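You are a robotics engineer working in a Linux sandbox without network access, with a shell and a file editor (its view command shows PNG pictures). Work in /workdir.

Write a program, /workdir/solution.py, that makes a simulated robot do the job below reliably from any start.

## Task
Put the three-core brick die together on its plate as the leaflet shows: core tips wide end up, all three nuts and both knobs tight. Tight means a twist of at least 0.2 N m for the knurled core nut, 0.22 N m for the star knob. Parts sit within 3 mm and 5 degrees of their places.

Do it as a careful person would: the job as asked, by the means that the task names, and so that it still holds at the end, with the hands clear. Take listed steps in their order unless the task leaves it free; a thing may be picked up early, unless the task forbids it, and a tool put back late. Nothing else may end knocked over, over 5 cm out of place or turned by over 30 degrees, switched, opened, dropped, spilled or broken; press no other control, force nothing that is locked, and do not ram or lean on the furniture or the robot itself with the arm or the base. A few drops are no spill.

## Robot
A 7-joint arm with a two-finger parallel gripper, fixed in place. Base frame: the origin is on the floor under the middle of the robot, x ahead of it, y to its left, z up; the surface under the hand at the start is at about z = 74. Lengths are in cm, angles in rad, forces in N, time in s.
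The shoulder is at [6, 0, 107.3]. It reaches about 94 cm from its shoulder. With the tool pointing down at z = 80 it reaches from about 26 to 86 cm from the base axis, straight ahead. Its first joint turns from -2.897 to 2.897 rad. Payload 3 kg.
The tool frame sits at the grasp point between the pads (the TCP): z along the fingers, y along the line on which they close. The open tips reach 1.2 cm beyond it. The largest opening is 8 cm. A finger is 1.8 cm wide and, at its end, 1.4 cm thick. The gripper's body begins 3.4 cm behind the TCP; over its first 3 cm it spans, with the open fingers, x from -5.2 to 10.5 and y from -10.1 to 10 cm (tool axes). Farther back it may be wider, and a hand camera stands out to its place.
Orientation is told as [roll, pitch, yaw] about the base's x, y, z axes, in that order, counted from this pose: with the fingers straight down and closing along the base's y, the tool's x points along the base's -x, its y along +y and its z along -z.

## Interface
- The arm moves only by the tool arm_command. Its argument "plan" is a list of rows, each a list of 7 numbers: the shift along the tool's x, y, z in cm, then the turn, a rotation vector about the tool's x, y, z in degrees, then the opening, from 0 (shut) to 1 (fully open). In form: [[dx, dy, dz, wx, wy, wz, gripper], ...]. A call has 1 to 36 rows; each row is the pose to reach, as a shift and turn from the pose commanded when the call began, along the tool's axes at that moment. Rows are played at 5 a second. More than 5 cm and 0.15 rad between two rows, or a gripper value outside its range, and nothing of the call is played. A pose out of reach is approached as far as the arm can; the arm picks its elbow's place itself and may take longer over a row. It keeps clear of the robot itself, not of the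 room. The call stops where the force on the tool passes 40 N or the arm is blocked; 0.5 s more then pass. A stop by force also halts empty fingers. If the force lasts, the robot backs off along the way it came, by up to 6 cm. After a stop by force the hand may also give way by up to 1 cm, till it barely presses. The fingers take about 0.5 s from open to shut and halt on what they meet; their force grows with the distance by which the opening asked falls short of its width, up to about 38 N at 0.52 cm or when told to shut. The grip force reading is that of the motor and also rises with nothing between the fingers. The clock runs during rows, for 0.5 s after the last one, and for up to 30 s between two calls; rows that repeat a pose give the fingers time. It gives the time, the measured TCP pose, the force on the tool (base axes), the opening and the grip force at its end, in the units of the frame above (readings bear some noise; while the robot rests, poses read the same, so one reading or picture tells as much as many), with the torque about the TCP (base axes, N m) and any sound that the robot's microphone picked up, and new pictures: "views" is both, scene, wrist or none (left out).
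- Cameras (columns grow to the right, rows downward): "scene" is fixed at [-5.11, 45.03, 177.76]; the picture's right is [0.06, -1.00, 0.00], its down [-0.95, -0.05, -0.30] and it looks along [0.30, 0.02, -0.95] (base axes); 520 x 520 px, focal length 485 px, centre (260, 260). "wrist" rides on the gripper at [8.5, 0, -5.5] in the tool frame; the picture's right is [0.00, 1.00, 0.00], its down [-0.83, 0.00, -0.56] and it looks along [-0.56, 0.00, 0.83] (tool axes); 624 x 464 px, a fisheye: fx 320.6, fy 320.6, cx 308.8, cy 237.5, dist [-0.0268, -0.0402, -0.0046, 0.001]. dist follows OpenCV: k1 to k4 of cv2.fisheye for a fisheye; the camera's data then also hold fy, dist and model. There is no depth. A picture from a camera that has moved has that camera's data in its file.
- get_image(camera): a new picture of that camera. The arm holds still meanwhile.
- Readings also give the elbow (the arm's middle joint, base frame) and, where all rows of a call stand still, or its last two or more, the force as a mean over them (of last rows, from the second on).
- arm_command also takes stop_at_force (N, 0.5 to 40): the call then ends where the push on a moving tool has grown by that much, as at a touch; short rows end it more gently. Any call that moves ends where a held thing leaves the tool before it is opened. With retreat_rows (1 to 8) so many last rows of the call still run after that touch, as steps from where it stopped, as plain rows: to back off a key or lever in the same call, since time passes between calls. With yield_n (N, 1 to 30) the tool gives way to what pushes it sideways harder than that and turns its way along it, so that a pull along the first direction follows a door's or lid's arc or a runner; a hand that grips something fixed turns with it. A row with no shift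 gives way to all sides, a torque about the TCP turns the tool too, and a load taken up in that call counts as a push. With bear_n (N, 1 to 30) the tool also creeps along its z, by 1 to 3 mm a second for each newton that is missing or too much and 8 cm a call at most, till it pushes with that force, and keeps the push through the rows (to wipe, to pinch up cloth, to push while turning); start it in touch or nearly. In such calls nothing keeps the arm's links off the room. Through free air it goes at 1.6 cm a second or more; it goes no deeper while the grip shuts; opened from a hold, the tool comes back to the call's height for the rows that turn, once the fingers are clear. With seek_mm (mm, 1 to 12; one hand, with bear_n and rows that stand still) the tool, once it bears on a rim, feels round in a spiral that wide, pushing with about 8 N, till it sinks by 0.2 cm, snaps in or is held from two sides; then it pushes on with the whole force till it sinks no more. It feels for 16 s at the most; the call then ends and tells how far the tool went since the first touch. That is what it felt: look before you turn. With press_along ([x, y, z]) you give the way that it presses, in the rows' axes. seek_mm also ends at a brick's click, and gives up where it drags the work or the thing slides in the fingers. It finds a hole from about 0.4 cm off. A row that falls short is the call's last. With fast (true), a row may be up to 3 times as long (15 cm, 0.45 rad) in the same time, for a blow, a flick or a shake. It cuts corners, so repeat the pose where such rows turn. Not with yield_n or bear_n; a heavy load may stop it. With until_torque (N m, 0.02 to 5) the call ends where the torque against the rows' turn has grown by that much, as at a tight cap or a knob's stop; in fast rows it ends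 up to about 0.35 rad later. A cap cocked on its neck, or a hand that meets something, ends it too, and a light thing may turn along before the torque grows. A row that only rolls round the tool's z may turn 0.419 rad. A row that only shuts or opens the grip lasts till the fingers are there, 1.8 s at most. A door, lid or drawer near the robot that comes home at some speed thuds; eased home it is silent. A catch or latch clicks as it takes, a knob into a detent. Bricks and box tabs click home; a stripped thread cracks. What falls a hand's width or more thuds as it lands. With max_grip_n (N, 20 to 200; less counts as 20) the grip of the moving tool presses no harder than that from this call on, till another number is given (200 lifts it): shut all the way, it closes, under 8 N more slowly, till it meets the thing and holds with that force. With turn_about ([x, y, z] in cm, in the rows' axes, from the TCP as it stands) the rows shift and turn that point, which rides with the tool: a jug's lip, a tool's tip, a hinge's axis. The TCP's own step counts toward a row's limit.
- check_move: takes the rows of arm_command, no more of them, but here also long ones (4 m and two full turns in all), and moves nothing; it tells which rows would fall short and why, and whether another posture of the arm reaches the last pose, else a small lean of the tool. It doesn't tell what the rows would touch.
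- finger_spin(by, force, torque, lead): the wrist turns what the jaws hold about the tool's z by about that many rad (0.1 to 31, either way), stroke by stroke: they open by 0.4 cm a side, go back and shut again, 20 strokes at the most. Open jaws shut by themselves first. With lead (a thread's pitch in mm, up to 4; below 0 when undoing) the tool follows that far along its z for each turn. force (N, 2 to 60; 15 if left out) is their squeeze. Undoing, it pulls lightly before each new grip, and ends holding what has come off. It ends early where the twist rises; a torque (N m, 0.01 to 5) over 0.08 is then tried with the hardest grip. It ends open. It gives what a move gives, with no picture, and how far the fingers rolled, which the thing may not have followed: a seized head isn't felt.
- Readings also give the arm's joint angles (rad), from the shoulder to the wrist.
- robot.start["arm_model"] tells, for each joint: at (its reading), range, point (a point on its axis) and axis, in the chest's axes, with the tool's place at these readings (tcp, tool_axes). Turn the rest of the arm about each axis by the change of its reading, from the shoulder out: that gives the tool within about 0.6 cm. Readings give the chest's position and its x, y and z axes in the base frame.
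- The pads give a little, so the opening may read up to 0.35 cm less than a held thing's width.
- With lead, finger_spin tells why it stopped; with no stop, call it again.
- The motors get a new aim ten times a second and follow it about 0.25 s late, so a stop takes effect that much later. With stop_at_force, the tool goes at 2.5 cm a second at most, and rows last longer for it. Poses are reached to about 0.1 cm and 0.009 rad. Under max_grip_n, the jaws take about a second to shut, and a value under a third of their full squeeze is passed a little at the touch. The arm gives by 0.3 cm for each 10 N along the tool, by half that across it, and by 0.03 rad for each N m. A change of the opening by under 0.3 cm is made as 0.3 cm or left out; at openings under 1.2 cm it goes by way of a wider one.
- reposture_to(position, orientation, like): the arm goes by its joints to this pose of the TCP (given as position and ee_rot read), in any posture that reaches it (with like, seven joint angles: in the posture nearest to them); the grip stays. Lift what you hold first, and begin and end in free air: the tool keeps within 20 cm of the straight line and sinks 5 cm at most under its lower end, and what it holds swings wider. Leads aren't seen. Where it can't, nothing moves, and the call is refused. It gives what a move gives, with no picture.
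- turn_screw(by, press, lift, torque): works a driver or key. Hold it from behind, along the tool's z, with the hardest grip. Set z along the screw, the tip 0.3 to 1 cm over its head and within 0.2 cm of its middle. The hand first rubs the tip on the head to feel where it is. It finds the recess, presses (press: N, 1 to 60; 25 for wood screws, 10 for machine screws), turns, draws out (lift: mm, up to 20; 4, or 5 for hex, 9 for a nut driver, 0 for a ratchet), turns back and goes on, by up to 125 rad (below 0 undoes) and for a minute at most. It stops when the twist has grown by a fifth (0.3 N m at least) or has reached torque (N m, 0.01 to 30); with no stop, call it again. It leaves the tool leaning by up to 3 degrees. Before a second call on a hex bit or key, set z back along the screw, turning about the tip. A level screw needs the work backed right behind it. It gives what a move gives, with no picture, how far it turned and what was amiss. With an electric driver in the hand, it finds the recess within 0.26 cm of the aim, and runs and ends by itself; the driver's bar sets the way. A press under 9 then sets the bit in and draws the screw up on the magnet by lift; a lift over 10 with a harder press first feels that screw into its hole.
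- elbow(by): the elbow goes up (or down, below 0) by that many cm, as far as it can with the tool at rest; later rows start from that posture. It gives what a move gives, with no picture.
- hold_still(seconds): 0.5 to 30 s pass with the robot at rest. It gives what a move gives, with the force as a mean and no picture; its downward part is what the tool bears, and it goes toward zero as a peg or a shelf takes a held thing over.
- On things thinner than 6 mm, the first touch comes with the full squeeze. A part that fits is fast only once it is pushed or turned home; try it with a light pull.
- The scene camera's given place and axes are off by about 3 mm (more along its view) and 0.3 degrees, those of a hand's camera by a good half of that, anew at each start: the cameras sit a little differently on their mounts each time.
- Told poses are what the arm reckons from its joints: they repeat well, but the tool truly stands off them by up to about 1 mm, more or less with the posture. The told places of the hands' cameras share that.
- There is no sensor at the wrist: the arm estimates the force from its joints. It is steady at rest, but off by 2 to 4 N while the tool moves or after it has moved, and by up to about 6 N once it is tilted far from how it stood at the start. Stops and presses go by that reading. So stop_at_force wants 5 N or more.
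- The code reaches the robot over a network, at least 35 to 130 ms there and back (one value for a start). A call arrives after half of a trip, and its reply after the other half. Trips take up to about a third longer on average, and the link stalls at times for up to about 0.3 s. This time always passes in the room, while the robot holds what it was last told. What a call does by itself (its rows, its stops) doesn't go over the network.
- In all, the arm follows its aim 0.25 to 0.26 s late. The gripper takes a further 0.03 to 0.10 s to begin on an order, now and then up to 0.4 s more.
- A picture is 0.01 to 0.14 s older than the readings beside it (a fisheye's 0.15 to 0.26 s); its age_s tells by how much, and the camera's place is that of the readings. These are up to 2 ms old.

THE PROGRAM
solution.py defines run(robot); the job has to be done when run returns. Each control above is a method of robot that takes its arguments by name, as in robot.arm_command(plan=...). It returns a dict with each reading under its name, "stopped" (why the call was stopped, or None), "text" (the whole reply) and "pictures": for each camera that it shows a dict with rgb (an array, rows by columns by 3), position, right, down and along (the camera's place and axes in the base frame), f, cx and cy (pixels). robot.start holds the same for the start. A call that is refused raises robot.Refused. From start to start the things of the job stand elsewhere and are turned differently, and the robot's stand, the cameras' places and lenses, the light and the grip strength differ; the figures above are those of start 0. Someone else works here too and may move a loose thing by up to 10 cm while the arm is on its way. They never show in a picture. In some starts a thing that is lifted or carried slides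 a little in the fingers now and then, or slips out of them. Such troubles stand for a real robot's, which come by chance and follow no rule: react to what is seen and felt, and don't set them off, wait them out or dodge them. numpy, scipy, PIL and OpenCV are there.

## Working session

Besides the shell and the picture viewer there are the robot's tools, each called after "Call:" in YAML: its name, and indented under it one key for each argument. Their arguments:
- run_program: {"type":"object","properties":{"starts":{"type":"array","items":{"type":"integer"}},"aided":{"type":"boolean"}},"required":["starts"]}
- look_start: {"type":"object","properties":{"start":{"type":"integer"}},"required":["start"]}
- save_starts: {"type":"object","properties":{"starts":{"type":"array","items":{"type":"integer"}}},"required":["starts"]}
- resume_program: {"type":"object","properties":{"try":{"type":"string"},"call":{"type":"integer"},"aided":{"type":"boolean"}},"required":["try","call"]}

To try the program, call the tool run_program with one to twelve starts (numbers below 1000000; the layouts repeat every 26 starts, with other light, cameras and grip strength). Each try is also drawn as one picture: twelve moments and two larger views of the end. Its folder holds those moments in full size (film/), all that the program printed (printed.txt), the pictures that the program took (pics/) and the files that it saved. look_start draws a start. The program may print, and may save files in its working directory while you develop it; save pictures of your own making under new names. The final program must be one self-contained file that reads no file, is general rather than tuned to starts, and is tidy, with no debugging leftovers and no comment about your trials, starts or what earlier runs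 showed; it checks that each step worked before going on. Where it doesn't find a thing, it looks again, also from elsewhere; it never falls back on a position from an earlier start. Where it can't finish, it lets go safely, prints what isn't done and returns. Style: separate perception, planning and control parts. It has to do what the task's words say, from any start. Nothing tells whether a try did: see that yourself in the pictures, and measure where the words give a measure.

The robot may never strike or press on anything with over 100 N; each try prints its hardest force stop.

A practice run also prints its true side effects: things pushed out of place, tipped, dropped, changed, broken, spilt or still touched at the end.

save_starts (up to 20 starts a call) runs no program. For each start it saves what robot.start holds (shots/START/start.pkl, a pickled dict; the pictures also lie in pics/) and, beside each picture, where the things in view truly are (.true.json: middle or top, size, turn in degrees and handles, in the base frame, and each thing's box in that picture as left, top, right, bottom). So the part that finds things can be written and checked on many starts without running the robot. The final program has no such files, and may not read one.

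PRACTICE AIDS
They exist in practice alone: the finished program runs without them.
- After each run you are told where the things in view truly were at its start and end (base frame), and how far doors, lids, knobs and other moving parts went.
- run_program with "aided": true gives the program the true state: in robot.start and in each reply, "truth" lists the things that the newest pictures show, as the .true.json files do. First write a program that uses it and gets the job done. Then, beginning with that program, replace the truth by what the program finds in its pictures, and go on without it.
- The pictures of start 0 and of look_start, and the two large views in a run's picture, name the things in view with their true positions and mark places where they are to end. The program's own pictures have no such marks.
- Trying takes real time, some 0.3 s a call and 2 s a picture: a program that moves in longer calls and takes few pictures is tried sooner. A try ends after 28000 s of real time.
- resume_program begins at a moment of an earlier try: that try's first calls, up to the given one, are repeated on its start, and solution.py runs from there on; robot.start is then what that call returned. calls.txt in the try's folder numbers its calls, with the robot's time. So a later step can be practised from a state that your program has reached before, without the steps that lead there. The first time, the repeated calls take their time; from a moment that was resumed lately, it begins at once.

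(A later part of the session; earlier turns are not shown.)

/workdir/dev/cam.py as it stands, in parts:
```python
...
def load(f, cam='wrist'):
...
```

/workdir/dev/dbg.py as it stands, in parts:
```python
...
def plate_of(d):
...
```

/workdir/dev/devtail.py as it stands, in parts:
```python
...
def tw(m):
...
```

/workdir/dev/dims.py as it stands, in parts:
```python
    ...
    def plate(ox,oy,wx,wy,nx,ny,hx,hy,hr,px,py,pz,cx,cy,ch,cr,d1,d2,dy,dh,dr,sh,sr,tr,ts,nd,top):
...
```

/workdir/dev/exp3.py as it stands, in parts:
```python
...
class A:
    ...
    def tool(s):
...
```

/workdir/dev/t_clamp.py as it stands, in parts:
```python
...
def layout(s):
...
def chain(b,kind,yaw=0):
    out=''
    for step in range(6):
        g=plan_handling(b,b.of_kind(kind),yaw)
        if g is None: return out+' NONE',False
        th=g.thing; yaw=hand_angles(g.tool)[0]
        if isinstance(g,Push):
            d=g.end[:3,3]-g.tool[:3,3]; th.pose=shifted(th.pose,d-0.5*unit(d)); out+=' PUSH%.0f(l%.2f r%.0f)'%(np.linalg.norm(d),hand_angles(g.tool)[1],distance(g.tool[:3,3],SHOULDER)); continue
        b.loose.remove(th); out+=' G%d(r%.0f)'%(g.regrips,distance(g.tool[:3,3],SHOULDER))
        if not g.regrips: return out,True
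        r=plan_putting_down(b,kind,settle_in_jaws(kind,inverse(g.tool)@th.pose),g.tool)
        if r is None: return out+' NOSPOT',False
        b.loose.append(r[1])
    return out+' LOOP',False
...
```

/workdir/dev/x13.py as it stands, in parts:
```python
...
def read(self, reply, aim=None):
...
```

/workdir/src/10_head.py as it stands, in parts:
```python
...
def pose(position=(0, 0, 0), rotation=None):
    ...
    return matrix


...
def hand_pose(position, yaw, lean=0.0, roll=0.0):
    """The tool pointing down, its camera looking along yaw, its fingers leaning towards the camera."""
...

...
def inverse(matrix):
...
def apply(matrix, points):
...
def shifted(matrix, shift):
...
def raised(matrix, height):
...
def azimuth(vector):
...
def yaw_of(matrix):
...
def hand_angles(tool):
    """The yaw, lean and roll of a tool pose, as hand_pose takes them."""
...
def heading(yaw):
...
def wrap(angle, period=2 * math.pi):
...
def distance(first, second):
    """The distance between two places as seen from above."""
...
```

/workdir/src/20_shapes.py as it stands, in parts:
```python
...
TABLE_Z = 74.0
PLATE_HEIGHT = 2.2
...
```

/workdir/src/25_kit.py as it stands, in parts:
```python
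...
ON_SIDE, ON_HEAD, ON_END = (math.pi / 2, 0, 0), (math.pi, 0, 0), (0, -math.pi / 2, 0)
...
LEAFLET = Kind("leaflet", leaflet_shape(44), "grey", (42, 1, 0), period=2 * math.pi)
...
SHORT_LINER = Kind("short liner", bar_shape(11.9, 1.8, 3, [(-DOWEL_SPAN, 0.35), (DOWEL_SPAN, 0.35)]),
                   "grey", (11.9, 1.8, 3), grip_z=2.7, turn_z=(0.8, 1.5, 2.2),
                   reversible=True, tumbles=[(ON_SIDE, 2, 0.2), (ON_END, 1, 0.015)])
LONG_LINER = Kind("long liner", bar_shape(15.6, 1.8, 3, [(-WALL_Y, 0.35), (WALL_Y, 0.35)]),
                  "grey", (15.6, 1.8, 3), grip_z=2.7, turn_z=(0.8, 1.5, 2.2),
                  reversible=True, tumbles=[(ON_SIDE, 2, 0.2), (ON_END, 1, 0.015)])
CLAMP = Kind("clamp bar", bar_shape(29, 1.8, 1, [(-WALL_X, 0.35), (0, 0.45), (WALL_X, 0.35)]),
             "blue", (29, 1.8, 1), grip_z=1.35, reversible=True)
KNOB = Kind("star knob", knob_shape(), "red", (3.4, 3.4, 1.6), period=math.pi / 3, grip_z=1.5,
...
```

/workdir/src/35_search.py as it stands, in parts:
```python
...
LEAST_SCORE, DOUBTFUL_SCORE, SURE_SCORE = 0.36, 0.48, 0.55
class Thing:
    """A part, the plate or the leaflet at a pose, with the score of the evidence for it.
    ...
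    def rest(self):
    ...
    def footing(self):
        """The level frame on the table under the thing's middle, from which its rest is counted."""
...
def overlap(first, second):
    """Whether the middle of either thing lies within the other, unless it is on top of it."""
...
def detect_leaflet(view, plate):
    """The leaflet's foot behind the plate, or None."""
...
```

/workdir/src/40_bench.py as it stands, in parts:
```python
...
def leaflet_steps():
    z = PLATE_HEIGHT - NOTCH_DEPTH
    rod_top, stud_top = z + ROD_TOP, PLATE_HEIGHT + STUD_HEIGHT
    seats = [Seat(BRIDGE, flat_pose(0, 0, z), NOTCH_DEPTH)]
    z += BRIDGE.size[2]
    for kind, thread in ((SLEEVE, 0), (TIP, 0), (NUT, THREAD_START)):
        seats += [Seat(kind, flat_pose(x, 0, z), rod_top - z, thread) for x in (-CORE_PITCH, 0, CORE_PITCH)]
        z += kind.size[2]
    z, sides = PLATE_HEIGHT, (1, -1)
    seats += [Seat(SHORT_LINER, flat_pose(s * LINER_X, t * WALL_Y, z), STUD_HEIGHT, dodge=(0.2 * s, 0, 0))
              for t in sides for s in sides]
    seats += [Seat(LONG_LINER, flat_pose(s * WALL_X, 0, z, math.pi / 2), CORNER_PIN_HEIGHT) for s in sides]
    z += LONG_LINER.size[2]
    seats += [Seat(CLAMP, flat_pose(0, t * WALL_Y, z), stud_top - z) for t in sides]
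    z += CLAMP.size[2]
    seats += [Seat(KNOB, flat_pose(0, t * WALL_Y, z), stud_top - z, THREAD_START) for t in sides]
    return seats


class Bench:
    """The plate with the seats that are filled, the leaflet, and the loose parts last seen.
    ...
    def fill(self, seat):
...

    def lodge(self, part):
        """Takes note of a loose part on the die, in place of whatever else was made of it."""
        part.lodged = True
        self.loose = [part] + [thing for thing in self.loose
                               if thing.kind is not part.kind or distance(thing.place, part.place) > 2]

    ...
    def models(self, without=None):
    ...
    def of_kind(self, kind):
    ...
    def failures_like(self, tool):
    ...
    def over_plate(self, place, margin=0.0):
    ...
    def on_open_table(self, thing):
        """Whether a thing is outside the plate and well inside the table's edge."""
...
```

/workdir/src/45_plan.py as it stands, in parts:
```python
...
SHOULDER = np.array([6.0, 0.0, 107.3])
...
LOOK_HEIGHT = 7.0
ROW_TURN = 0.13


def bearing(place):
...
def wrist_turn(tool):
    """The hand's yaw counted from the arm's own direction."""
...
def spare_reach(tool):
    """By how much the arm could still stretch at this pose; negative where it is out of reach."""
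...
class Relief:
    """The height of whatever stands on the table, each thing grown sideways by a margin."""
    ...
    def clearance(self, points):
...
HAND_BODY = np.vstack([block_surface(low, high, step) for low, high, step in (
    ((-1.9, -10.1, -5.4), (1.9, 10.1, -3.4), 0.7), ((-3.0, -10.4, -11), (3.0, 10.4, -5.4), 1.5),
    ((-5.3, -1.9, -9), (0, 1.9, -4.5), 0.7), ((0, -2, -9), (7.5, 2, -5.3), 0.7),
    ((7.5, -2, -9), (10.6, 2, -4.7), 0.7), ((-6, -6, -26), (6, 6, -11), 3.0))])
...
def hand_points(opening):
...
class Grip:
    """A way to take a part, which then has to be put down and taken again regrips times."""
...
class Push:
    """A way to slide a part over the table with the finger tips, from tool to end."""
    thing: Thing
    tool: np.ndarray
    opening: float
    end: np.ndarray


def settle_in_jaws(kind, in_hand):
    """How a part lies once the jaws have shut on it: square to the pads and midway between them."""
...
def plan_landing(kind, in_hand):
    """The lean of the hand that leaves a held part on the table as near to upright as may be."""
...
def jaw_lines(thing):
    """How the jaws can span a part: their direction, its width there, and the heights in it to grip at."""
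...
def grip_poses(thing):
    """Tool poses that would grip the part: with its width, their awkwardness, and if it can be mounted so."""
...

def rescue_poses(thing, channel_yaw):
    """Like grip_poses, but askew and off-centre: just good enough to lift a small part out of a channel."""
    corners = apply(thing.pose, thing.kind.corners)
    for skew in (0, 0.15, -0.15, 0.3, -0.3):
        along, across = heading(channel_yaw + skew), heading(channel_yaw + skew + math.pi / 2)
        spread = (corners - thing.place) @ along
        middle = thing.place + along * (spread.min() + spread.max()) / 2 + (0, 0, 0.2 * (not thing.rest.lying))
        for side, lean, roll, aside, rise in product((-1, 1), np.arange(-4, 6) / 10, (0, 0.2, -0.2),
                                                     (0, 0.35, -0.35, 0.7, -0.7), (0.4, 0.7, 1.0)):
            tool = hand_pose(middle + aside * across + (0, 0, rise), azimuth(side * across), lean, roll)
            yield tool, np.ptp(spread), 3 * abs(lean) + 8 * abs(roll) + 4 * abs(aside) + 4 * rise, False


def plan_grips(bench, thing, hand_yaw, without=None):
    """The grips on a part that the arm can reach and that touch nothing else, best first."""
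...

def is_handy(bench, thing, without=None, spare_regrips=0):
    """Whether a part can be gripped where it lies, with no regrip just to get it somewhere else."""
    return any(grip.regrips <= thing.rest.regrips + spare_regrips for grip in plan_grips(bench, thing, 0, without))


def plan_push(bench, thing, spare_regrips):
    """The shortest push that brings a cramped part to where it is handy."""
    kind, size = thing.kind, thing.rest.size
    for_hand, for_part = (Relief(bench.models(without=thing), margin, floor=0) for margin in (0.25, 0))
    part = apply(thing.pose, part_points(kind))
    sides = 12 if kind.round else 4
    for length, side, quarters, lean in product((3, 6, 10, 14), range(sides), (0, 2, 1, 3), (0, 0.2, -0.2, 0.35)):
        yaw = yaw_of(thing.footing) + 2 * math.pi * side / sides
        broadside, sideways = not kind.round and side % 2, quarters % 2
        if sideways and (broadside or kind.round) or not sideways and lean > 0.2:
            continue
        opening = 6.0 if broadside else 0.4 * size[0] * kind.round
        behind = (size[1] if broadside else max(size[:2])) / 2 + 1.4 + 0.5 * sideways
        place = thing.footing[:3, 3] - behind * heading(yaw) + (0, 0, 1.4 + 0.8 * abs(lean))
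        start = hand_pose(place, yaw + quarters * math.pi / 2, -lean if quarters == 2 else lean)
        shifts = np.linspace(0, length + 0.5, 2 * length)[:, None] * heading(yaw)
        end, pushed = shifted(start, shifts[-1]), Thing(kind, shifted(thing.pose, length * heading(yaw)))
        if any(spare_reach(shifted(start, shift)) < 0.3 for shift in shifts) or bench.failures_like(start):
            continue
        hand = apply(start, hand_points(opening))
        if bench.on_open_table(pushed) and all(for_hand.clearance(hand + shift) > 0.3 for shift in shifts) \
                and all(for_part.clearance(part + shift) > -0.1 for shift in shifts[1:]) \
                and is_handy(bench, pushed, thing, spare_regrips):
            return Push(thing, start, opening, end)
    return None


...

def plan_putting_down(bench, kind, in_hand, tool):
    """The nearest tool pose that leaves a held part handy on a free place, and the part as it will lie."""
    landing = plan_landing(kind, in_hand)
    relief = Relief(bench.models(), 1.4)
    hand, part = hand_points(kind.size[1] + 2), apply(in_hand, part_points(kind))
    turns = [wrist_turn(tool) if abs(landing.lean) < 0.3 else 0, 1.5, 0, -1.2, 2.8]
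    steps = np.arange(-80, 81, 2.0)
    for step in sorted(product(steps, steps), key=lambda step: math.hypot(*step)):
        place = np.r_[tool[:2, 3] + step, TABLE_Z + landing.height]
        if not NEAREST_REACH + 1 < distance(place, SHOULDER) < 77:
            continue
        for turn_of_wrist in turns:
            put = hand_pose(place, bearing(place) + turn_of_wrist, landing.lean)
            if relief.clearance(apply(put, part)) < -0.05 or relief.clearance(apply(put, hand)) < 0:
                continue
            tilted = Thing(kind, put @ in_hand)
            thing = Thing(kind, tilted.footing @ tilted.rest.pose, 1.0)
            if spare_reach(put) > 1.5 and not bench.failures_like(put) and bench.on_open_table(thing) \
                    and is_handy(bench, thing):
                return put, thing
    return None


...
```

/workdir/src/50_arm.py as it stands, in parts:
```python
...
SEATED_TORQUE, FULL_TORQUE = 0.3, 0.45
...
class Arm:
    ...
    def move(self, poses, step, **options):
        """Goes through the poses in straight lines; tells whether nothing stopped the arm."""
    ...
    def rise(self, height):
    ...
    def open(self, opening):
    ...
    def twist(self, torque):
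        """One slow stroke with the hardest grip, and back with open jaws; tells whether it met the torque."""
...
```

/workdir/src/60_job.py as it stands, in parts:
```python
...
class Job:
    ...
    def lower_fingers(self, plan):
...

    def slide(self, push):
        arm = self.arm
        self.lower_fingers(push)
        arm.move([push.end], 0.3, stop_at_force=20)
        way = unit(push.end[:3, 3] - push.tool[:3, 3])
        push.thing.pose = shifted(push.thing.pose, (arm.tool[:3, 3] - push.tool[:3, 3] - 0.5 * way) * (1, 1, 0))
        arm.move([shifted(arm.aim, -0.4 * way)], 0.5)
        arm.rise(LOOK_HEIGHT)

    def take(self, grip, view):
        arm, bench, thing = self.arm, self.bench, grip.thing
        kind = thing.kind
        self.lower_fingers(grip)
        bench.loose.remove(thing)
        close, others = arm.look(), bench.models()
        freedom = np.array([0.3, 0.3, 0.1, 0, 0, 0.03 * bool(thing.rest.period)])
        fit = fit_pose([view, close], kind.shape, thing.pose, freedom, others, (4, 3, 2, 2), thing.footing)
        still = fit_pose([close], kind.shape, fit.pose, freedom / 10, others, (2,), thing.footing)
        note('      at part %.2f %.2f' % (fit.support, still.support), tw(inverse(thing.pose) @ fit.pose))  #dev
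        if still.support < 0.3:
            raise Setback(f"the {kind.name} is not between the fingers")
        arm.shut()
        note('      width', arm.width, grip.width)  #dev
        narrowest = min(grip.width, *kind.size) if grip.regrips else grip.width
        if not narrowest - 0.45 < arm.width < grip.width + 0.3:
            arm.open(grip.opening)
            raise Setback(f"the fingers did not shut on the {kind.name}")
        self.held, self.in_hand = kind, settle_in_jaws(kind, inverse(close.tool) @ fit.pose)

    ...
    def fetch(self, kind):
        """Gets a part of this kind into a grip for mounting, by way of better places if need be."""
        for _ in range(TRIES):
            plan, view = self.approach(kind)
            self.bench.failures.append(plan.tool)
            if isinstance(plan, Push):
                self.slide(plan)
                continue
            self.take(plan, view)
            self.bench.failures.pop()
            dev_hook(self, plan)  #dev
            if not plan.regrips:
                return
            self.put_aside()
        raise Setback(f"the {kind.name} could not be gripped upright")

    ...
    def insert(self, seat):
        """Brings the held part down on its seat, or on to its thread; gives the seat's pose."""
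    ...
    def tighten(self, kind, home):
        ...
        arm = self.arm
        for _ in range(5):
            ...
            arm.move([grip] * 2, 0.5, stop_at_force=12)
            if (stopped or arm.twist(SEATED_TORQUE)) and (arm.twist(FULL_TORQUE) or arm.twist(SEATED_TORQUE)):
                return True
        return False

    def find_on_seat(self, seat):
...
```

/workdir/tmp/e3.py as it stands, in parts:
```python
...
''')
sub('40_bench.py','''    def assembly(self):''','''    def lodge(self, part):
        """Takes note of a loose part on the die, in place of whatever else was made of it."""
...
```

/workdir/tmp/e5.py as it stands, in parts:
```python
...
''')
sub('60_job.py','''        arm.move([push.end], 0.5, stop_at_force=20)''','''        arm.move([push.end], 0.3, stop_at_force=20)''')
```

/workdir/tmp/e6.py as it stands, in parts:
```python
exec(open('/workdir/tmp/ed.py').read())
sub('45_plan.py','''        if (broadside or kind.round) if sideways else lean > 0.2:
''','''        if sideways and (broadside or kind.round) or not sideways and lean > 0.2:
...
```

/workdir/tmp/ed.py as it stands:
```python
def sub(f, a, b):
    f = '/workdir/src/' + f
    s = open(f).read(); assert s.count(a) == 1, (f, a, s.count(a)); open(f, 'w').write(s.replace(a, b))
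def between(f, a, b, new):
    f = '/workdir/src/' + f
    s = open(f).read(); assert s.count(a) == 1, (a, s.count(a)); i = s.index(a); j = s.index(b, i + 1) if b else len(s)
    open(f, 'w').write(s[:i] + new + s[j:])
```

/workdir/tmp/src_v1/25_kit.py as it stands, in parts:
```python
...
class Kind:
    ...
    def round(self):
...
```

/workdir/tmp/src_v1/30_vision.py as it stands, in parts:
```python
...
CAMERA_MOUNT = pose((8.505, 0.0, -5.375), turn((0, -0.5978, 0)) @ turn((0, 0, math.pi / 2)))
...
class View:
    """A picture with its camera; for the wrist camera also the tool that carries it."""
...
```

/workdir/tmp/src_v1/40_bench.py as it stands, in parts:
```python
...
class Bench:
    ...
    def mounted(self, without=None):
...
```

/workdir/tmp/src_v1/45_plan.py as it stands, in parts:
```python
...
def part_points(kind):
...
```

```bash
cd /workdir && grep -l "dev_tight\|until_torque" dev/*.py; ls -t dev/*.py | head -60 | tr '\n' ' '; ls runs | head -40 | tr '\n' ' '; for f in $(grep -l "until_torque\|def dev_tight" dev/x*.py); do echo "== $f"; cat $f | head -50; done
```

```text
dev/devtail.py
dev/x10.py
dev/x9.py
dev/t1.py dev/x15.py dev/t_die2.py dev/t_die.py dev/devtail.py dev/x14.py dev/t_cov2.py dev/t_cov.py dev/t_win.py dev/x13.py dev/t_clamp.py dev/x12.py dev/x11.py dev/x10.py dev/x9.py dev/dbg.py dev/x8.py dev/t_nut.py dev/t_plan2.py dev/t_surv2.py dev/t_surv.py dev/t7.py dev/x7.py dev/t6.py dev/x6.py dev/t5.py dev/x5.py dev/t4.py dev/t3.py dev/t2.py dev/t_plan.py dev/x_probe.py dev/t_col.py dev/t_leaf.py dev/t_stat.py dev/exp4.py dev/t_detect.py dev/exp3b.py dev/exp3.py dev/dims.py dev/sheet.py dev/exp2.py dev/tri.py dev/cam.py dev/exp1.py dev/base.py 003_start0 004_start0 005_start0 006_start3 007_start1 007_start11 007_start15 007_start18 007_start19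 007_start2 007_start20 007_start21 007_start3 007_start4 007_start8 007_start9 008_start8 009_start0 009_start19 009_start3 009_start8 010_start3 010_start8 011_start3 012_start1 012_start2 012_start4 012_start5 013_start0 013_start3 013_start6 013_start7 014_start10 014_start12 014_start13 014_start14 015_start27 015_start28 015_start30 015_start42 == dev/x10.py

def dev_tight(job, kind, home):
    arm = job.arm
    if kind is NUT and job.bench.wanted(NUT) != 2: return
    def yaw():
        r = arm.play([arm.aim] * 2, views='wrist')
        c = [t for t in r.get('truth') or [] if kind.name in t['name'] and distance(t['centre'], home[:3, 3]) < 1]
        return c[0]['yaw'] if c else None
    out = [yaw()]
    arm.move([hand_pose(apply(home, (0, 0, kind.grip_z + 0.3)), bearing(home[:3, 3]) + 0.7)] * 2, 0.5, stop_at_force=12)
    for limit in (0.15, 0.25, 0.35, 0.5):
        met = arm.twist(limit)
        out.append((limit, met, yaw()))
    note('   X tight', out)
== dev/x9.py

def run(robot):
    arm = Arm(robot); arm.opening = 4.1
    here = arm.tool[:3, 3].copy()
    def nut():
        r = arm.play([arm.aim] * 2, views='wrist')
        c = [t for t in r['truth'] if 'nut' in t['name']]
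        t = min(c, key=lambda t: np.hypot(*(np.array(t['centre'])[:2] - here[:2])))
        return t['centre'][2], t['yaw']
    def stroke(limit, total=0.9, step=0.05):
        arm.move([hand_pose(np.r_[here[:2], min(81.7, arm.tool[2, 3]) if False else 81.7], y0)] * 2, 0.5)
        arm.shut(); a = arm.yaw; t = arm.reply['time']; g = arm.reply['gripper_force']
        r = arm.play([arm.aim @ flat_pose(0, 0, 0, step * (k + 1)) for k in range(int(round(total / abs(step))))], until_torque=limit)
        out = 'lim %.2f step %.2f rolled %.2f T %.2f g %.0f dt %.1f %s' % (limit, step, -wrap(arm.yaw - a), r['torque'][2], g, r['time'] - t, (r['stopped'] or '')[:70])
        arm.open(4.1)
        print(out, nut())
        return r['stopped']
    y0 = arm.yaw + 2.2
    arm.move([hand_pose(np.r_[here[:2], 81.8], arm.yaw + k * 0.55) for k in range(5)], 0.5)
    print(nut())
    for limit in (0.08, 0.12, 0.16, 0.2, 0.2, 0.25):
        stroke(limit)
    r = arm.read(robot.finger_spin(by=9, force=20, torque=0.4, lead=1.25)); print(r['stopped'], r['fingers rolled'], nut())
    for k in range(12):
        if stroke(0.2, 2.8, 0.08): break
    for limit in (0.2, 0.25, 0.25, 0.3, 0.3, 0.3, 0.35, 0.35, 0.4, 0.4):
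        stroke(limit)
    for k in range(2):
        stroke(0.6, 1.4, 0.14)
    # undo in small steps
    arm.move([hand_pose(np.r_[here[:2], 81.7], y0 - 1)] * 2, 0.5)
    arm.shut()
    for d, n in ((-0.04, 22), (0.04, 26)):
        out = []
        for _ in range(n):
            r = arm.play([arm.aim @ flat_pose(0, 0, 0, d)] * 2)
            out.append('%.0f:%.2f' % (nut()[1], r['torque'][2]))
        print(' '.join(out))
    arm.open(4.1)
```

```bash
cd /workdir && cat runs/016_start28/printed.txt | cut -c1-900; grep -h "X tight" runs/017*/log.txt | cut -c1-250; grep -h -B3 "X tight" runs/017_start42/log.txt | cut -c1-150
```

```text
(81.2, 119.0)
lim 0.08 step 0.05 rolled 0.37 T 0.01 g 35 dt 2.5 stopped in row 8: the torque grew by the amount asked; the commanded p (81.2, 97.0)
lim 0.12 step 0.05 rolled 0.90 T -0.07 g 35 dt 5.0  (81.2, 45.0)
lim 0.16 step 0.05 rolled 0.89 T -0.12 g 35 dt 4.2  (81.1, -6.0)
lim 0.20 step 0.05 rolled 0.90 T -0.15 g 35 dt 4.1  (81.1, -58.0)
lim 0.20 step 0.05 rolled 0.89 T -0.12 g 35 dt 4.2  (81.1, -109.0)
lim 0.25 step 0.05 rolled 0.90 T -0.14 g 35 dt 4.5  (81.1, -161.0)
None 9.006 (80.9, 43.0)
lim 0.20 step 0.08 rolled 2.70 T -0.01 g 36 dt 10.3  (80.8, -115.0)
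lim 0.20 step 0.08 rolled 2.70 T -0.07 g 35 dt 8.3  (80.8, 91.0)
lim 0.20 step 0.08 rolled 0.69 T -0.16 g 35 dt 2.9 stopped in row 10: the torque grew by the amount asked; the commanded  (80.8, 54.0)
lim 0.20 step 0.05 rolled 0.18 T -0.18 g 35 dt 1.9 stopped in row 5: the torque grew by the amount asked; the commanded p (80.8, 53.0)
lim 0.25 step 0.05 rolled 0.34 T -0.22 g 35 dt 2.9 stopped in row 8: the torque grew by the amount asked; the commanded p (80.8, 45.0)
lim 0.25 step 0.05 rolled 0.02 T -0.15 g 35 dt 0.9 stopped in row 2: the torque grew by the amount asked; the commanded p (80.8, 44.0)
lim 0.30 step 0.05 rolled 0.40 T -0.28 g 35 dt 3.2 stopped in row 10: the torque grew by the amount asked; the commanded  (80.8, 42.0)
lim 0.30 step 0.05 rolled 0.07 T -0.11 g 35 dt 1.1 stopped in row 3: the torque grew by the amount asked; the commanded p (80.8, 41.0)
lim 0.30 step 0.05 rolled 0.02 T -0.21 g 35 dt 1.0 stopped in row 2: the torque grew by the amount asked; the commanded p (80.8, 40.0)
lim 0.35 step 0.05 rolled 0.50 T -0.06 g 36 dt 3.3 stopped in row 11: the torque grew by the amount asked; the commanded  (80.8, 38.0)
lim 0.35 step 0.05 rolled 0.03 T -0.03 g 35 dt 1.0 stopped in row 3: the torque grew by the amount asked; the commanded p (80.8, 37.0)
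lim 0.40 step 0.05 rolled 0.55 T -0.03 g 35 dt 4.0 stopped in row 12: the torque grew by the amount asked; the commanded  (80.8, 36.0)
lim 0.40 step 0.05 rolled 0.04 T 0.04 g 36 dt 1.1 stopped in row 3: the torque grew by the amount asked; the commanded p (80.8, 35.0)
lim 0.60 step 0.14 rolled 1.39 T 0.06 g 35 dt 3.7  (80.8, 35.0)
lim 0.60 step 0.14 rolled 1.39 T -0.02 g 35 dt 3.8  (80.8, 34.0)
35:-0.32 38:-0.17 40:-0.27 42:-0.34 44:-0.19 47:-0.14 49:-0.12 52:-0.20 54:-0.11 56:-0.17 59:-0.07 61:-0.12 63:-0.21 66:-0.03 68:-0.18 71:-0.12 73:-0.17 75:-0.15 78:-0.05 80:-0.09 82:-0.05 85:-0.04
82:-0.02 80:-0.06 78:-0.07 76:-0.03 74:-0.05 72:-0.04 69:-0.05 67:-0.06 65:-0.04 62:-0.07 60:-0.08 58:-0.07 56:0.00 54:0.03 52:-0.10 50:0.00 48:0.03 46:0.00 45:0.12 43:0.15 41:0.20 40:0.28 38:0.27 37:0.27 36:0.18 36:0.21
   X tight [None, (0.15, True, None), (0.25, False, None), (0.35, False, None), (0.5, False, None)]
   X tight [None, (0.15, True, None), (0.25, True, None), (0.35, True, None), (0.5, True, None)]
   X tight [None, (0.15, True, None), (0.25, True, None), (0.35, True, None), (0.5, True, None)]
      twist 0.25 1.20 24.6 False
      twist 0.35 1.20 24.8 False
      twist 0.5 1.20 25.7 False
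   X tight [None, (0.15, True, None), (0.25, False, None), (0.35, False, None), (0.5, False, None)]
--
      twist 0.35 1.04 24.7 True
      stopped: row 10: the torque grew by the amount asked; the commanded pose  [45.09, 45.04, 81.78] [-1.6, -0.9, 0.7] 2.54
      twist 0.5 0.44 25.2 True
   X tight [None, (0.15, True, None), (0.25, True, None), (0.35, True, None), (0.5, True, None)]
--
      twist 0.35 0.53 23.5 True
      stopped: row 3: the torque grew by the amount asked; the commanded pose i [49.97, 49.87, 82.04] [0.4, 0.1, -0.3] 3.29
      twist 0.5 0.07 25.2 True
   X tight [None, (0.15, True, None), (0.25, True, None), (0.35, True, None), (0.5, True, None)]
```

```bash
cd /workdir && cat > tmp/e7.py <<'E'
exec(open('/workdir/tmp/ed.py').read())
sub('25_kit.py','''grip_z=1.35, reversible=True)''','''grip_z=1.35, reversible=True, tumbles=[(ON_SIDE, 1, 0.2)])''')
sub('45_plan.py','''    """A way to slide a part over the table with the finger tips, from tool to end."""
    thing: Thing
    tool: np.ndarray
    opening: float
    end: np.ndarray
''','''    """A way to bring a part to the pose outcome with the finger tips, which go from tool to end."""
    thing: Thing
    tool: np.ndarray
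    opening: float
    end: np.ndarray
    outcome: np.ndarray
''')
sub('45_plan.py','''ROW_TURN = 0.13
''','''ROW_TURN = 0.13
PUSH_GAP = 0.5
''')
between('45_plan.py','def plan_push','def plan_putting_down','''def push_starts(thing, way, heights):
    """Tool poses a little behind a part, with their openings, from which to push it along way."""
    kind, size = thing.kind, thing.rest.size
    broadside = not kind.round and abs(way @ thing.footing[:3, 1]) > 0.5
    opening = 6.0 if broadside else 0.4 * size[0] * kind.round
    swings = np.radians((0, 180) if opening else (0, 180, 90, -90, 60, -60, 120, -120))
    for swing, height, lean in product(swings, heights, (0, 0.2, -0.2, 0.35)):
        ahead, aside = abs(math.cos(swing)), abs(math.sin(swing))
        behind = (size[1] if broadside else max(size[:2])) / 2 + PUSH_GAP + 0.9 * ahead + 1.45 * aside
        place = thing.footing[:3, 3] - behind * way + (0, 0, height + 0.8 * abs(lean))
        if lean * ahead < 0.25:
            yield hand_pose(place, azimuth(way) + swing, lean), opening


def find_push(bench, relief, thing, stroke, heights, outcome):
    """A push by this stroke that the arm can make without touching anything else, or None."""
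    shifts = np.linspace(0, 1, 2 + int(2 * np.linalg.norm(stroke)))[:, None] * stroke
    for start, opening in push_starts(thing, heading(azimuth(stroke)), heights):
        hand = apply(start, hand_points(opening))
        if all(relief.clearance(hand + shift) > 0.3 and spare_reach(shifted(start, shift)) > 0.3
               for shift in shifts) and not bench.failures_like(start):
            return Push(thing, start, opening, shifted(start, stroke), outcome)
    return None


def plan_sliding(bench, thing, spare_regrips):
    """The shortest push that brings a cramped part to where it is handy."""
    kind, part = thing.kind, apply(thing.pose, part_points(thing.kind))
    for_hand, for_part = (Relief(bench.models(without=thing), margin, floor=0) for margin in (0.25, 0))
    sides = 12 if kind.round else 4
    for length, side in product((3, 6, 10, 14), range(sides)):
        way = heading(yaw_of(thing.footing) + 2 * math.pi * side / sides)
        pushed = Thing(kind, shifted(thing.pose, length * way))
        free = all(for_part.clearance(part + step * way) > -0.1 for step in range(1, length + 1))
        heights = (1.4, 2.7) if thing.rest.size[2] > 2.5 and side % 2 == 0 else (1.4,)
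        if free and bench.on_open_table(pushed):
            push = find_push(bench, for_hand, thing, (length + PUSH_GAP) * way, heights, pushed.pose)
            if push and is_handy(bench, pushed, thing, spare_regrips):
                return push
    return None


def plan_toppling(bench, thing):
    """A rising push on the top of a bar that stands on edge, which lays it flat; to a free side if it can."""
    kind, relief = thing.kind, Relief(bench.models(without=thing), 0.25, floor=0)
    ways = [side * thing.footing[:3, 1] for side in (-1, 1)]
    flat = [shifted(thing.footing, sum(kind.size[1:]) / 2 * way) for way in ways]
    pushes = [find_push(bench, relief, thing, 2 * way + (0, 0, 1), (kind.size[1] + 0.4,), outcome)
              for way, outcome in zip(ways, flat)]
    return max(filter(None, pushes), key=lambda push: relief.clearance(apply(push.outcome, part_points(kind))),
               default=None)


def is_urgent(bench, thing):
    """Whether a part is on the die, or where the finished die would keep the hand from it."""
    if thing.score < 0.65 or not bench.over_plate(thing.place, 12):
        return False
    return bench.over_plate(thing.place) or not plan_grips(bench.finished(), thing, 0)


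def plan_handling(bench, things, hand_yaw):
    """The best grip on any of these parts, or a push where that serves better; None if there is neither."""
    on_edge = [thing for thing in things if thing.kind is CLAMP and thing.rest.lying]
    for push in filter(None, (plan_toppling(bench, thing) for thing in on_edge)):
        return push

    def cost(grip):
        thing = grip.thing
        doubt = 8 * max(0, 0.7 - thing.score) + 8 * (thing.score < DOUBTFUL_SCORE)
        return grip.cost + doubt - 20 * is_urgent(bench, thing) + 0.02 * distance(thing.place, SHOULDER)

    grips = [grip for thing in things for grip in plan_grips(bench, thing, hand_yaw)[:1]]
    grip = min(grips, key=cost, default=None)
    if grip is None or grip.regrips and grip.thing.kind is CLAMP:
        for spare_regrips in (0,) if grip else (0, 1):
            pushes = list(filter(None, (plan_sliding(bench, thing, spare_regrips) for thing in things)))
            if pushes:
                return min(pushes, key=lambda push: distance(push.tool[:3, 3], push.end[:3, 3]))
    return grip


''')
sub('40_bench.py','''    def lodge(self, part):''','''    def finished(self):
        """The bench as it will be once all parts are mounted."""
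        bench = Bench(self.plate, self.leaflet)
        bench.open_seats, bench.filled_seats = [], leaflet_steps()
        return bench

    def lodge(self, part):''')
between('60_job.py','    def slide(self, push)','    def take(','''    def push(self, push):
        arm = self.arm
        self.lower_fingers(push)
        arm.move([push.end], 0.3, stop_at_force=20)
        push.thing.pose = shifted(push.outcome, (arm.tool - push.end)[:3, 3] * (1, 1, 0))
        arm.move([shifted(arm.aim, -0.4 * heading(azimuth((push.end - push.tool)[:3, 3])))], 0.5)
        arm.rise(LOOK_HEIGHT)

''')
sub('60_job.py','self.slide(plan)','self.push(plan)')
sub('60_job.py','''                return True
        return False
''','''                arm.twist(FULL_TORQUE)
                return True
        return False
''')
E
python tmp/e7.py; sed -i 's/d=g.end\[:3,3\]-g.tool\[:3,3\]; th.pose=shifted(th.pose,d-0.5\*unit(d))/d=g.end[:3,3]-g.tool[:3,3]; th.pose=g.outcome/' dev/t_clamp.py
cat > dev/t_all.py <<'E'
import sys; sys.path.insert(0,'/workdir/dev')
from t_clamp import *
def full(s):
    z=pickle.load(open(f'/workdir/shots/{s}/start.pkl','rb'))
    try: b,th=layout(s)
    except IndexError:
        d=sorted(glob.glob(f'/workdir/runs/02*_start{s}'))[-1].split('/')[-1]; pickle.dump(plate_of(d)[0],open(f'/workdir/tmp/plate{s}.pkl','wb')); b,th=layout(s)
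    lf=detect_leaflet(View(z['pictures']['scene']),b.plate)
    for k in range(4):
        for d in glob.glob(f'/workdir/runs/02[3-9]*_start{s+26*k}')+glob.glob(f'/workdir/runs/01[89]*_start{s+26*k}'):
            try: P,L=plate_of(d.split('/')[-1]); lf=Thing(LEAFLET,b.plate.pose@inverse(P)@L)
            except Exception: pass
    if lf: b.leaflet=lf
    b.loose=th
    return b,lf
if __name__=='__main__':
  for s in map(int,sys.argv[1:]):
    b,lf=full(s); t=time.time(); out=f'{s} leaf {lf and tw(inverse(b.plate.pose)@lf.pose)}'
    out+=' behind:'+str([(x.kind.name[:5],apply(inverse(b.plate.pose),x.place)[:2].round().tolist()) for x in b.loose if apply(inverse(b.plate.pose),x.place)[1]>9 and abs(apply(inverse(b.plate.pose),x.place)[0])<22])+'\n    '
    for seat in list(b.open_seats):
        if b.of_kind(seat.kind):
            o,ok=chain(b,seat.kind,yaw_of(b.plate.pose)+1.57)
            if not re.fullmatch(r' G0\(r\d+\)',o): out+=' |'+seat.kind.name+o
            if not ok: break
        b.fill(seat)
    print(out,'%.0fs'%(time.time()-t),flush=True)
E
(python dev/t_all.py $(seq 0 12) > tmp/o1.txt 2>&1 &) ; python dev/t_all.py $(seq 13 25) > tmp/o2.txt 2>&1; sleep 8; cat tmp/o1.txt tmp/o2.txt
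```

```text
0 leaf [-891 2076 0 0 0 -107] behind:[('core ', [14.0, 16.0]), ('short', [-6.0, 13.0])]
     |core sleeve G1(r75) G0(r74) |short liner G1(r84) G0(r76) |clamp bar PUSH3(l0.00 r47) G0(r42) 6s
1 leaf [501 2052 0 -0 0 -34] behind:[('short', [-10.0, 14.0])]
     6s
2 leaf [-391 2113 3 0 0 -8] behind:[('core ', [17.0, 15.0]), ('core ', [8.0, 16.0])]
     |core tip G1(r85) G0(r77) |short liner G1(r84) G0(r76) |clamp bar PUSH3(l0.00 r44) G0(r42) 6s
13 leaf [-535 1898 1 0 -0 13] behind:[('short', [8.0, 13.0])]
     |short liner G1(r81) G0(r77) |short liner NONE 4s
14 leaf [602 2075 0 -0 -0 -76] behind:[]
     |short liner G1(r85) G0(r76) |clamp bar PUSH4(l0.20 r42) G0(r38) 6s
Traceback (most recent call last):
  File "/workdir/dev/t_all.py", line 5, in full
    try: b,th=layout(s)
              ~~~~~~^^^
  File "/workdir/dev/t_clamp.py", line 7, in layout
    p=detect(sc,[PLATE],sc.on_level(sc.centre,TABLE_Z),35)[0]
      ~~~~~~~~~~~~~~~~~~~~~~~~~~~~~~~~~~~~~~~~~~~~~~~~~~~~^^^
IndexError: list index out of range

During handling of the above exception, another exception occurred:

Traceback (most recent call last):
  File "/workdir/dev/t_all.py", line 18, in <module>
    b,lf=full(s); t=time.time(); out=f'{s} leaf {lf and tw(inverse(b.plate.pose)@lf.pose)}'
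         ~~~~^^^
  File "/workdir/dev/t_all.py", line 7, in full
    d=sorted(glob.glob(f'/workdir/runs/02*_start{s}'))[-1].split('/')[-1]; pickle.dump(plate_of(d)[0],open(f'/workdir/tmp/plate{s}.pkl','wb')); b,th=layout(s)
      ~~~~~~~~~~~~~~~~~~~~~~~~~~~~~~~~~~~~~~~~~~~~~~~~^^^^
IndexError: list index out of range
```

```bash
cd /workdir && python - <<'E'
s=open('dev/t_all.py').read()
s=s.replace("""        d=sorted(glob.glob(f'/workdir/runs/02*_start{s}'))[-1].split('/')[-1]; pickle.dump(plate_of(d)[0],open(f'/workdir/tmp/plate{s}.pkl','wb')); b,th=layout(s)""",
"""        sc=View(z['pictures']['scene']); P=None
        for d in sorted(glob.glob('/workdir/runs/*_start*')):
            try:
                if int(d.split('start')[1])%26==s: P=plate_of(d.split('/')[-1])[0]
            except Exception: pass
        if P is None: return None,None
        pickle.dump(P,open(f'/workdir/tmp/plate{s}.pkl','wb')); b,th=layout(s)""")
s=s.replace("b,lf=full(s); t=time.time();","b,lf=full(s)\n    if b is None: print(s,'no plate'); continue\n    t=time.time();")
open('dev/t_all.py','w').write(s)
E
cat > dev/t1.py <<'E'
import sys; sys.path.insert(0,'/workdir/dev')
from t_all import *
b,lf=full(13); P=b.plate.pose
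th=[t for t in b.of_kind(SHORT_LINER) if apply(inverse(P),t.place)[1]>9 and apply(inverse(P),t.place)[0]>0][0]
b.loose=[t for t in b.loose if t.kind in (SHORT_LINER,LONG_LINER,CLAMP)]
for n in range(14):
    if n in (0,1,10,11,12,13):
        g=plan_grips(b,th,0); print(n,len(g),g and (hand_angles(g[0].tool),apply(inverse(th.pose),g[0].tool[:3,3])), [ (lambda p:p and (hand_angles(inverse(P)@p.tool),(p.end-p.tool)[:3,3]))(plan_sliding(b,th,k)) for k in (0,1)])
    b.fill(b.open_seats[0])
print(distance(th.place,SHOULDER))
E
python dev/t1.py; sed -n 165,200p src/20_shapes.py
```

```text
0 9 (array([ 1.955, -0.3  , -0.2  ]), array([ 0. , -0. ,  2.7])) [None, None]
1 7 (array([ 1.955, -0.3  , -0.2  ]), array([ 0. , -0. ,  2.7])) [None, None]
10 0 [] [None, None]
11 0 [] [None, None]
12 0 [] [None, None]
13 0 [] [None, None]
69.00724599634447
        shape.add_ring(x, 0, 0, radius)
    for x in rods:
        shape.add_pin(x, 0, height, ROD_TOP, 0.4, 0.3)
    return shape


def round_shape(profile, bore):
    """A turned part with a bore, from its (height, radius) profile."""
    shape = Shape()
    for z, radius in (profile[-1], profile[0]):
        shape.add_ring(0, 0, z, radius)
        shape.add_ring(0, 0, z, bore)
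    for (z0, r0), (z1, r1) in zip(profile, profile[1:]):
        shape.add_cone(0, 0, z0, z1, r0, r1, outline=z1 - z0 > 0.3)
    for corners in zip(profile, profile[1:], profile[2:]):
        shape.add_knee(*corners)
    return shape


def knob_shape():
    """A six-lobed star on a round hub."""
    shape = Shape()
    for z in (0.4, 1.6):
        shape.add_ring(0, 0, z, 1.66, lobes=6, depth=0.13)
    shape.add_ring(0, 0, 1.6, 0.42)
    shape.add_cone(0, 0, 0.4, 1.6, 1.58, outline=False)
    for lobe in np.arange(6) * math.pi / 3:
        shape.add_cone(*1.15 * heading(lobe)[:2], 0.4, 1.6, 0.64, outline=False)
    shape.add_ring(0, 0, 0, 0.9)
    shape.add_ring(0, 0, 0, 0.42)
    shape.add_cone(0, 0, 0, 0.4, 0.9, outline=False)
    return shape


def leaflet_shape(length):
    """A sheet that leans back from its foot, as a flight of narrow steps."""
```

```bash
cd /workdir && cat > dev/t1.py <<'E'
import sys; sys.path.insert(0,'/workdir/dev')
from t_all import *
b,lf=full(13); P=b.plate.pose
th=[t for t in b.of_kind(SHORT_LINER) if apply(inverse(P),t.place)[1]>9 and apply(inverse(P),t.place)[0]>0][0]
b.loose=[t for t in b.loose if t.kind in (SHORT_LINER,LONG_LINER,CLAMP)]
for n in range(10): b.fill(b.open_seats[0])
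for extra in (0,3):
  for n in range(extra): b.fill(b.open_seats[0])
  R=Relief(b.models(without=th),0.25,floor=0); res=[]
  for side,z,lean,roll,slide in product((-1,1),(2.7,3.3),(-0.45,-0.3,-.15,0,.15,.3,.45,0.6),np.arange(-5,6)/10,(0,2.5,-2.5,4.5,-4.5)):
    tool=hand_pose(apply(th.pose,(slide,0,z)),azimuth(th.pose[:3,1])+side*math.pi/2,lean,roll)
    if spare_reach(tool)>0.3: res.append((round(R.clearance(apply(tool,hand_points(2.8))),2),side,z,lean,roll,slide))
  res.sort(reverse=True); print(extra,sum(r[0]>0.15 for r in res)); [print('  ',r) for r in res[:12]]
E
python dev/t1.py; sed -n 8,18p src/20_shapes.py
```

```text
0 13
   (1.19, -1, 3.3, -0.15, np.float64(-0.1), -2.5)
   (1.12, -1, 3.3, -0.3, np.float64(-0.1), -2.5)
   (1.12, -1, 3.3, -0.45, np.float64(-0.1), -2.5)
   (1.04, -1, 3.3, 0, np.float64(-0.1), -2.5)
   (0.74, -1, 3.3, -0.3, np.float64(-0.3), 2.5)
   (0.59, -1, 2.7, -0.15, np.float64(-0.1), -2.5)
   (0.52, -1, 2.7, -0.3, np.float64(-0.1), -2.5)
   (0.52, -1, 2.7, -0.45, np.float64(-0.1), -2.5)
   (0.44, -1, 2.7, 0, np.float64(-0.1), -2.5)
   (0.42, -1, 3.3, 0.15, np.float64(-0.3), 0)
   (0.31, -1, 3.3, -0.45, np.float64(-0.1), 0)
   (0.27, -1, 3.3, -0.3, np.float64(0.0), -2.5)
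3 2
   (0.63, -1, 3.3, 0, np.float64(-0.1), -2.5)
   (0.27, -1, 3.3, -0.3, np.float64(0.0), -2.5)
   (0.03, -1, 2.7, 0, np.float64(-0.1), -2.5)
   (-0.16, -1, 3.3, 0, np.float64(-0.2), 0)
   (-0.2, -1, 3.3, -0.15, np.float64(-0.2), 0)
   (-0.22, -1, 3.3, 0.15, np.float64(-0.1), -2.5)
   (-0.27, -1, 3.3, -0.45, np.float64(-0.1), 0)
   (-0.3, -1, 3.3, 0, np.float64(0.0), -4.5)
   (-0.32, -1, 3.3, -0.3, np.float64(0.1), -4.5)
   (-0.33, -1, 2.7, -0.3, np.float64(0.0), -2.5)
   (-0.34, -1, 3.3, 0.15, np.float64(0.0), -4.5)
   (-0.45, -1, 3.3, -0.15, np.float64(-0.1), -2.5)
WALL_X, WALL_Y = 13.6, 6.9
CORE_PITCH = 7.2
ROD_TOP = 6.2
DOWEL_HEIGHT = 1.4
CORNER_PIN_HEIGHT = 3.9
LINER_X, DOWEL_SPAN = 6.675, 4.0
STUD_HEIGHT = 5.0
POST_HEIGHT = 2.9
LEAFLET_SIDE, LEAFLET_SLOPE = 29.7, math.radians(62)
```

```bash
cd /workdir && cat > tmp/e8.py <<'E'
exec(open('/workdir/tmp/ed.py').read())
between('40_bench.py','    def finished(self):','    def lodge(','')
sub('40_bench.py','z, sides = PLATE_HEIGHT, (1, -1)','z, sides = PLATE_HEIGHT, (-1, 1)')
between('45_plan.py','def is_urgent','def plan_handling','''def is_urgent(bench, thing):
    """Whether a part is on the die, or beside it where others of its kind would shut it in."""
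    return thing.score > 0.65 and bench.over_plate(thing.place, (2, 10, 0) if thing.kind is SHORT_LINER else 0)


''')
between('45_plan.py','def rescue_poses','def is_handy','''def window_poses(thing, plate_yaw):
    """Like grip_poses, but askew and off-centre: just good enough to lift a small part out of the plate."""
    corners = apply(thing.pose, thing.kind.corners)
    for skew in (0, 0.15, -0.15, 0.3, -0.3):
        along, across = heading(plate_yaw + skew), heading(plate_yaw + skew + math.pi / 2)
        spread = (corners - thing.place) @ along
        middle = thing.place + along * (spread.min() + spread.max()) / 2 + (0, 0, 0.2 * (not thing.rest.lying))
        for side, lean, roll, aside, rise in product((-1, 1), np.arange(-4, 6) / 10, (0, 0.2, -0.2),
                                                     (0, 0.35, -0.35, 0.7, -0.7), (0.4, 0.7, 1.0)):
            tool = hand_pose(middle + aside * across + (0, 0, rise), azimuth(side * across), lean, roll)
            yield tool, np.ptp(spread), 3 * abs(lean) + 8 * abs(roll) + 4 * abs(aside) + 4 * rise, False


def shallow_poses(thing):
    """Like grip_poses, but with the finger tips only and at every slant: for a bar that is hemmed in."""
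    for across, width, _ in jaw_lines(thing):
        for side, depth, lean, roll, slide in product((-1, 1), (0.3, -0.3), np.arange(-3, 4) * 0.15,
                                                      np.arange(-4, 5) / 10, (0, 1.2, -1.2, 2.5, -2.5, 4, -4)):
            place = thing.place + slide * thing.pose[:3, 0] + (0, 0, thing.rest.size[2] / 2 - depth)
            tool = hand_pose(place, azimuth(side * across), lean, roll)
            yield tool, width, 3 * abs(lean) + 8 * abs(roll) + 0.7 * abs(slide) - 2 * depth, False


def plan_grips(bench, thing, hand_yaw, without=None, last_resort=False):
    """The grips on a part that the arm can reach and that touch nothing else, best first."""
    kind, others = thing.kind, bench.models(without=without or thing)
    snug, roomy = (Relief(others, margin, floor=0) for margin in (0.25, 0.9))
    itself = Relief([thing.model], 0.25, floor=0)
    highest_lift = 0.45 if thing.rest is kind.upright else 0.9
    poses = list(grip_poses(thing))
    if kind.round and overlap(thing, bench.plate):
        poses += window_poses(thing, yaw_of(bench.plate.pose))
    if kind in (SHORT_LINER, LONG_LINER) and last_resort:
        poses += shallow_poses(thing)
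    grips = []
    for tool, width, cost, direct in poses:
        lowest = apply(tool, hand_points(width + 2.2))[:, 2].min() - 0.2 * abs(tool[2, 0])
        lift = max(0.0, TABLE_Z + 0.2 - lowest)
        tool = raised(tool, lift)
        spare = spare_reach(tool)
        if spare < 0.3 or lift > highest_lift or itself.clearance(apply(tool, HAND_BODY)) < 0.3:
            continue
        gap = next((gap for gap in (2.2, 1.0) if snug.clearance(apply(tool, hand_points(width + gap))) > 0.15), 0)
        if not gap:
            continue
        landing = None if direct else plan_landing(kind, settle_in_jaws(kind, inverse(tool) @ thing.pose))
        regrips = 0 if direct else 1 + landing.regrips
        sight = np.linspace(thing.place, apply(raised(tool, LOOK_HEIGHT), CAMERA_MOUNT[:3, 3]), 40)
        cost += 0 if direct else 6 * regrips - 3 + landing.cost + lift + 8 * (regrips > thing.rest.regrips)
        cost += 1.0 * (roomy.clearance(apply(tool, hand_points(width + gap))) < 0.6) + 0.5 * (gap < 2)
        cost += 1.5 * (snug.clearance(sight) < 0) + max(0, 1.5 - spare) + 3 * bench.failures_like(tool)
        cost += 0.15 * abs(wrist_turn(tool)) + 0.4 * abs(wrap(hand_angles(tool)[0] - hand_yaw))
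        if regrips <= thing.rest.regrips + 1:
            grips.append(Grip(thing, tool, width + gap, width, regrips, cost))
    return sorted(grips, key=lambda grip: grip.cost)


def best_grip(bench, thing, hand_yaw):
    grips = plan_grips(bench, thing, hand_yaw) or plan_grips(bench, thing, hand_yaw, last_resort=True)
    return grips[0] if grips else None


''')
sub('45_plan.py','''    grips = [grip for thing in things for grip in plan_grips(bench, thing, hand_yaw)[:1]]
    grip = min(grips, key=cost, default=None)
''','''    grip = min(filter(None, (best_grip(bench, thing, hand_yaw) for thing in things)), key=cost, default=None)
''')
E
python tmp/e8.py; (python dev/t_all.py $(seq 0 12) > tmp/o1.txt 2>&1 &) ; python dev/t_all.py $(seq 13 25) > tmp/o2.txt 2>&1; sleep 8; cat tmp/o1.txt tmp/o2.txt
```

```text
0 leaf [-891 2076 0 0 0 -107] behind:[('core ', [14.0, 16.0]), ('short', [-6.0, 13.0])]
     |core sleeve G1(r75) G0(r74) |short liner G1(r84) G0(r76) |clamp bar PUSH3(l0.20 r47) G0(r42) 4s
1 leaf [501 2052 0 -0 0 -34] behind:[('short', [-10.0, 14.0])]
     4s
2 leaf [-391 2113 3 0 0 -8] behind:[('core ', [17.0, 15.0]), ('core ', [8.0, 16.0])]
     |core tip G1(r85) G0(r77) |short liner G1(r84) G0(r76) |clamp bar PUSH3(l0.00 r44) G0(r42) 4s
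3 leaf [-297 2072 0 0 0 37] behind:[('core ', [21.0, 16.0])]
     |core sleeve G1(r81) G0(r77) |core tip G1(r87) G0(r77) |short liner G1(r82) G0(r76) |short liner G1(r87) G0(r79) 5s
4 leaf [23 1837 0 -0 -0 -53] behind:[('core ', [2.0, 12.0])]
     |short liner G1(r82) G0(r76) |clamp bar PUSH4(l0.20 r40) G0(r35) 4s
5 leaf [-721 2241 0 0 0 -33] behind:[('core ', [9.0, 13.0]), ('core ', [21.0, 10.0]), ('short', [-12.0, 15.0])]
     |short liner G1(r78) G0(r74) |short liner G1(r86) G0(r77) |clamp bar PUSH4(l0.20 r47) G0(r42) 5s
6 leaf [-1145 2066 1 0 -0 62] behind:[]
     |short liner G1(r85) G0(r77) |clamp bar PUSH3(l0.20 r40) G0(r35) 4s
7 leaf [-467 1988 0 0 0 10] behind:[('core ', [10.0, 16.0]), ('short', [-14.0, 14.0])]
     |core tip G1(r81) G0(r77) |short liner G1(r77) G0(r69) 5s
8 leaf [92 2112 0 0 0 41] behind:[('core ', [7.0, 13.0])]
     |clamp bar PUSH14(l0.35 r30) G0(r30) |clamp bar PUSH4(l0.00 r33) PUSH4(l0.20 r28) G0(r29) 5s
9 leaf [17 1757 2 0 0 27] behind:[('core ', [8.0, 13.0])]
     |core tip G1(r80) G0(r77) |short liner G1(r82) G0(r76) 4s
10 leaf [493 2005 1 0 0 -57] behind:[]
     4s
11 leaf [587 2086 2 -0 -0 122] behind:[('core ', [16.0, 15.0])]
     |clamp bar PUSH6(l0.20 r29) G0(r28) |clamp bar PUSH3(l0.20 r35) G0(r30) 5s
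12 leaf [117 1905 0 -0 0 2] behind:[]
     |clamp bar PUSH6(l-0.20 r30) G0(r29) |clamp bar PUSH3(l0.20 r35) G0(r30) 5s
13 leaf [-535 1898 1 0 -0 13] behind:[('short', [8.0, 13.0])]
     |short liner G1(r69) G0(r67) |short liner G1(r81) G0(r77) |clamp bar PUSH3(l0.20 r43) G0(r38) 7s
14 leaf [602 2075 0 -0 -0 -76] behind:[]
     |short liner G1(r85) G0(r76) |clamp bar PUSH4(l0.20 r42) G0(r38) 4s
15 leaf [-881 2132 0 -0 -0 -56] behind:[('core ', [21.0, 15.0]), ('short', [3.0, 13.0])]
     |clamp bar PUSH4(l0.20 r41) G0(r35) 4s
16 leaf [382 2157 -1 0 -0 55] behind:[]
     |short liner G1(r83) G0(r77) |short liner G1(r83) G0(r77) |clamp bar PUSH3(l0.20 r44) G0(r39) 5s
17 leaf [147 2150 3 -0 -0 -56] behind:[('short', [0.0, 14.0])]
     |short liner G1(r71) G0(r75) |short liner G1(r84) G0(r76) 5s
18 leaf [733 1943 1 -0 0 113] behind:[]
     |core sleeve G1(r78) G0(r72) |clamp bar PUSH4(l0.20 r40) G0(r35) 4s
19 leaf [138 1880 1 0 -0 -63] behind:[('short', [-17.0, 13.0])]
     |core sleeve G1(r77) G0(r69) |short liner G1(r67) G0(r56) |clamp bar PUSH3(l0.20 r35) G0(r29) |clamp bar PUSH3(l0.20 r26) G0(r30) 5s
20 leaf [382 2244 0 0 0 60] behind:[('core ', [10.0, 15.0])]
     |core sleeve G1(r83) G0(r76) |clamp bar PUSH3(l0.20 r39) G0(r34) 4s
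21 leaf [127 2158 0 0 0 -57] behind:[('short', [-16.0, 12.0]), ('short', [4.0, 12.0])]
     |short liner G1(r70) G0(r75) |clamp bar PUSH6(l0.00 r44) G0(r35) 5s
22 leaf [-226 2064 0 -0 -0 -60] behind:[('core ', [-4.0, 14.0]), ('core ', [1.0, 12.0])]
     |short liner G1(r53) G0(r49) |short liner G1(r86) G0(r79) 8s
23 leaf [637 2160 0 0 0 14] behind:[('core ', [12.0, 15.0])]
     |core tip G1(r80) G0(r75) |short liner G1(r83) G0(r79) |clamp bar PUSH3(l0.00 r50) G0(r45) 4s
24 leaf [278 1695 2 0 0 -12] behind:[('core ', [4.0, 14.0]), ('short', [-9.0, 13.0])]
     |core sleeve G1(r69) G0(r67) |short liner G1(r71) G0(r69) |short liner G1(r83) G0(r77) |clamp bar PUSH4(l0.00 r32) G0(r29) 6s
25 leaf [976 2241 0 0 0 55] behind:[('core ', [-5.0, 18.0]), ('core ', [-1.0, 16.0]), ('long ', [-19.0, 16.0])]
     |short liner G1(r83) G0(r77) 4s
```

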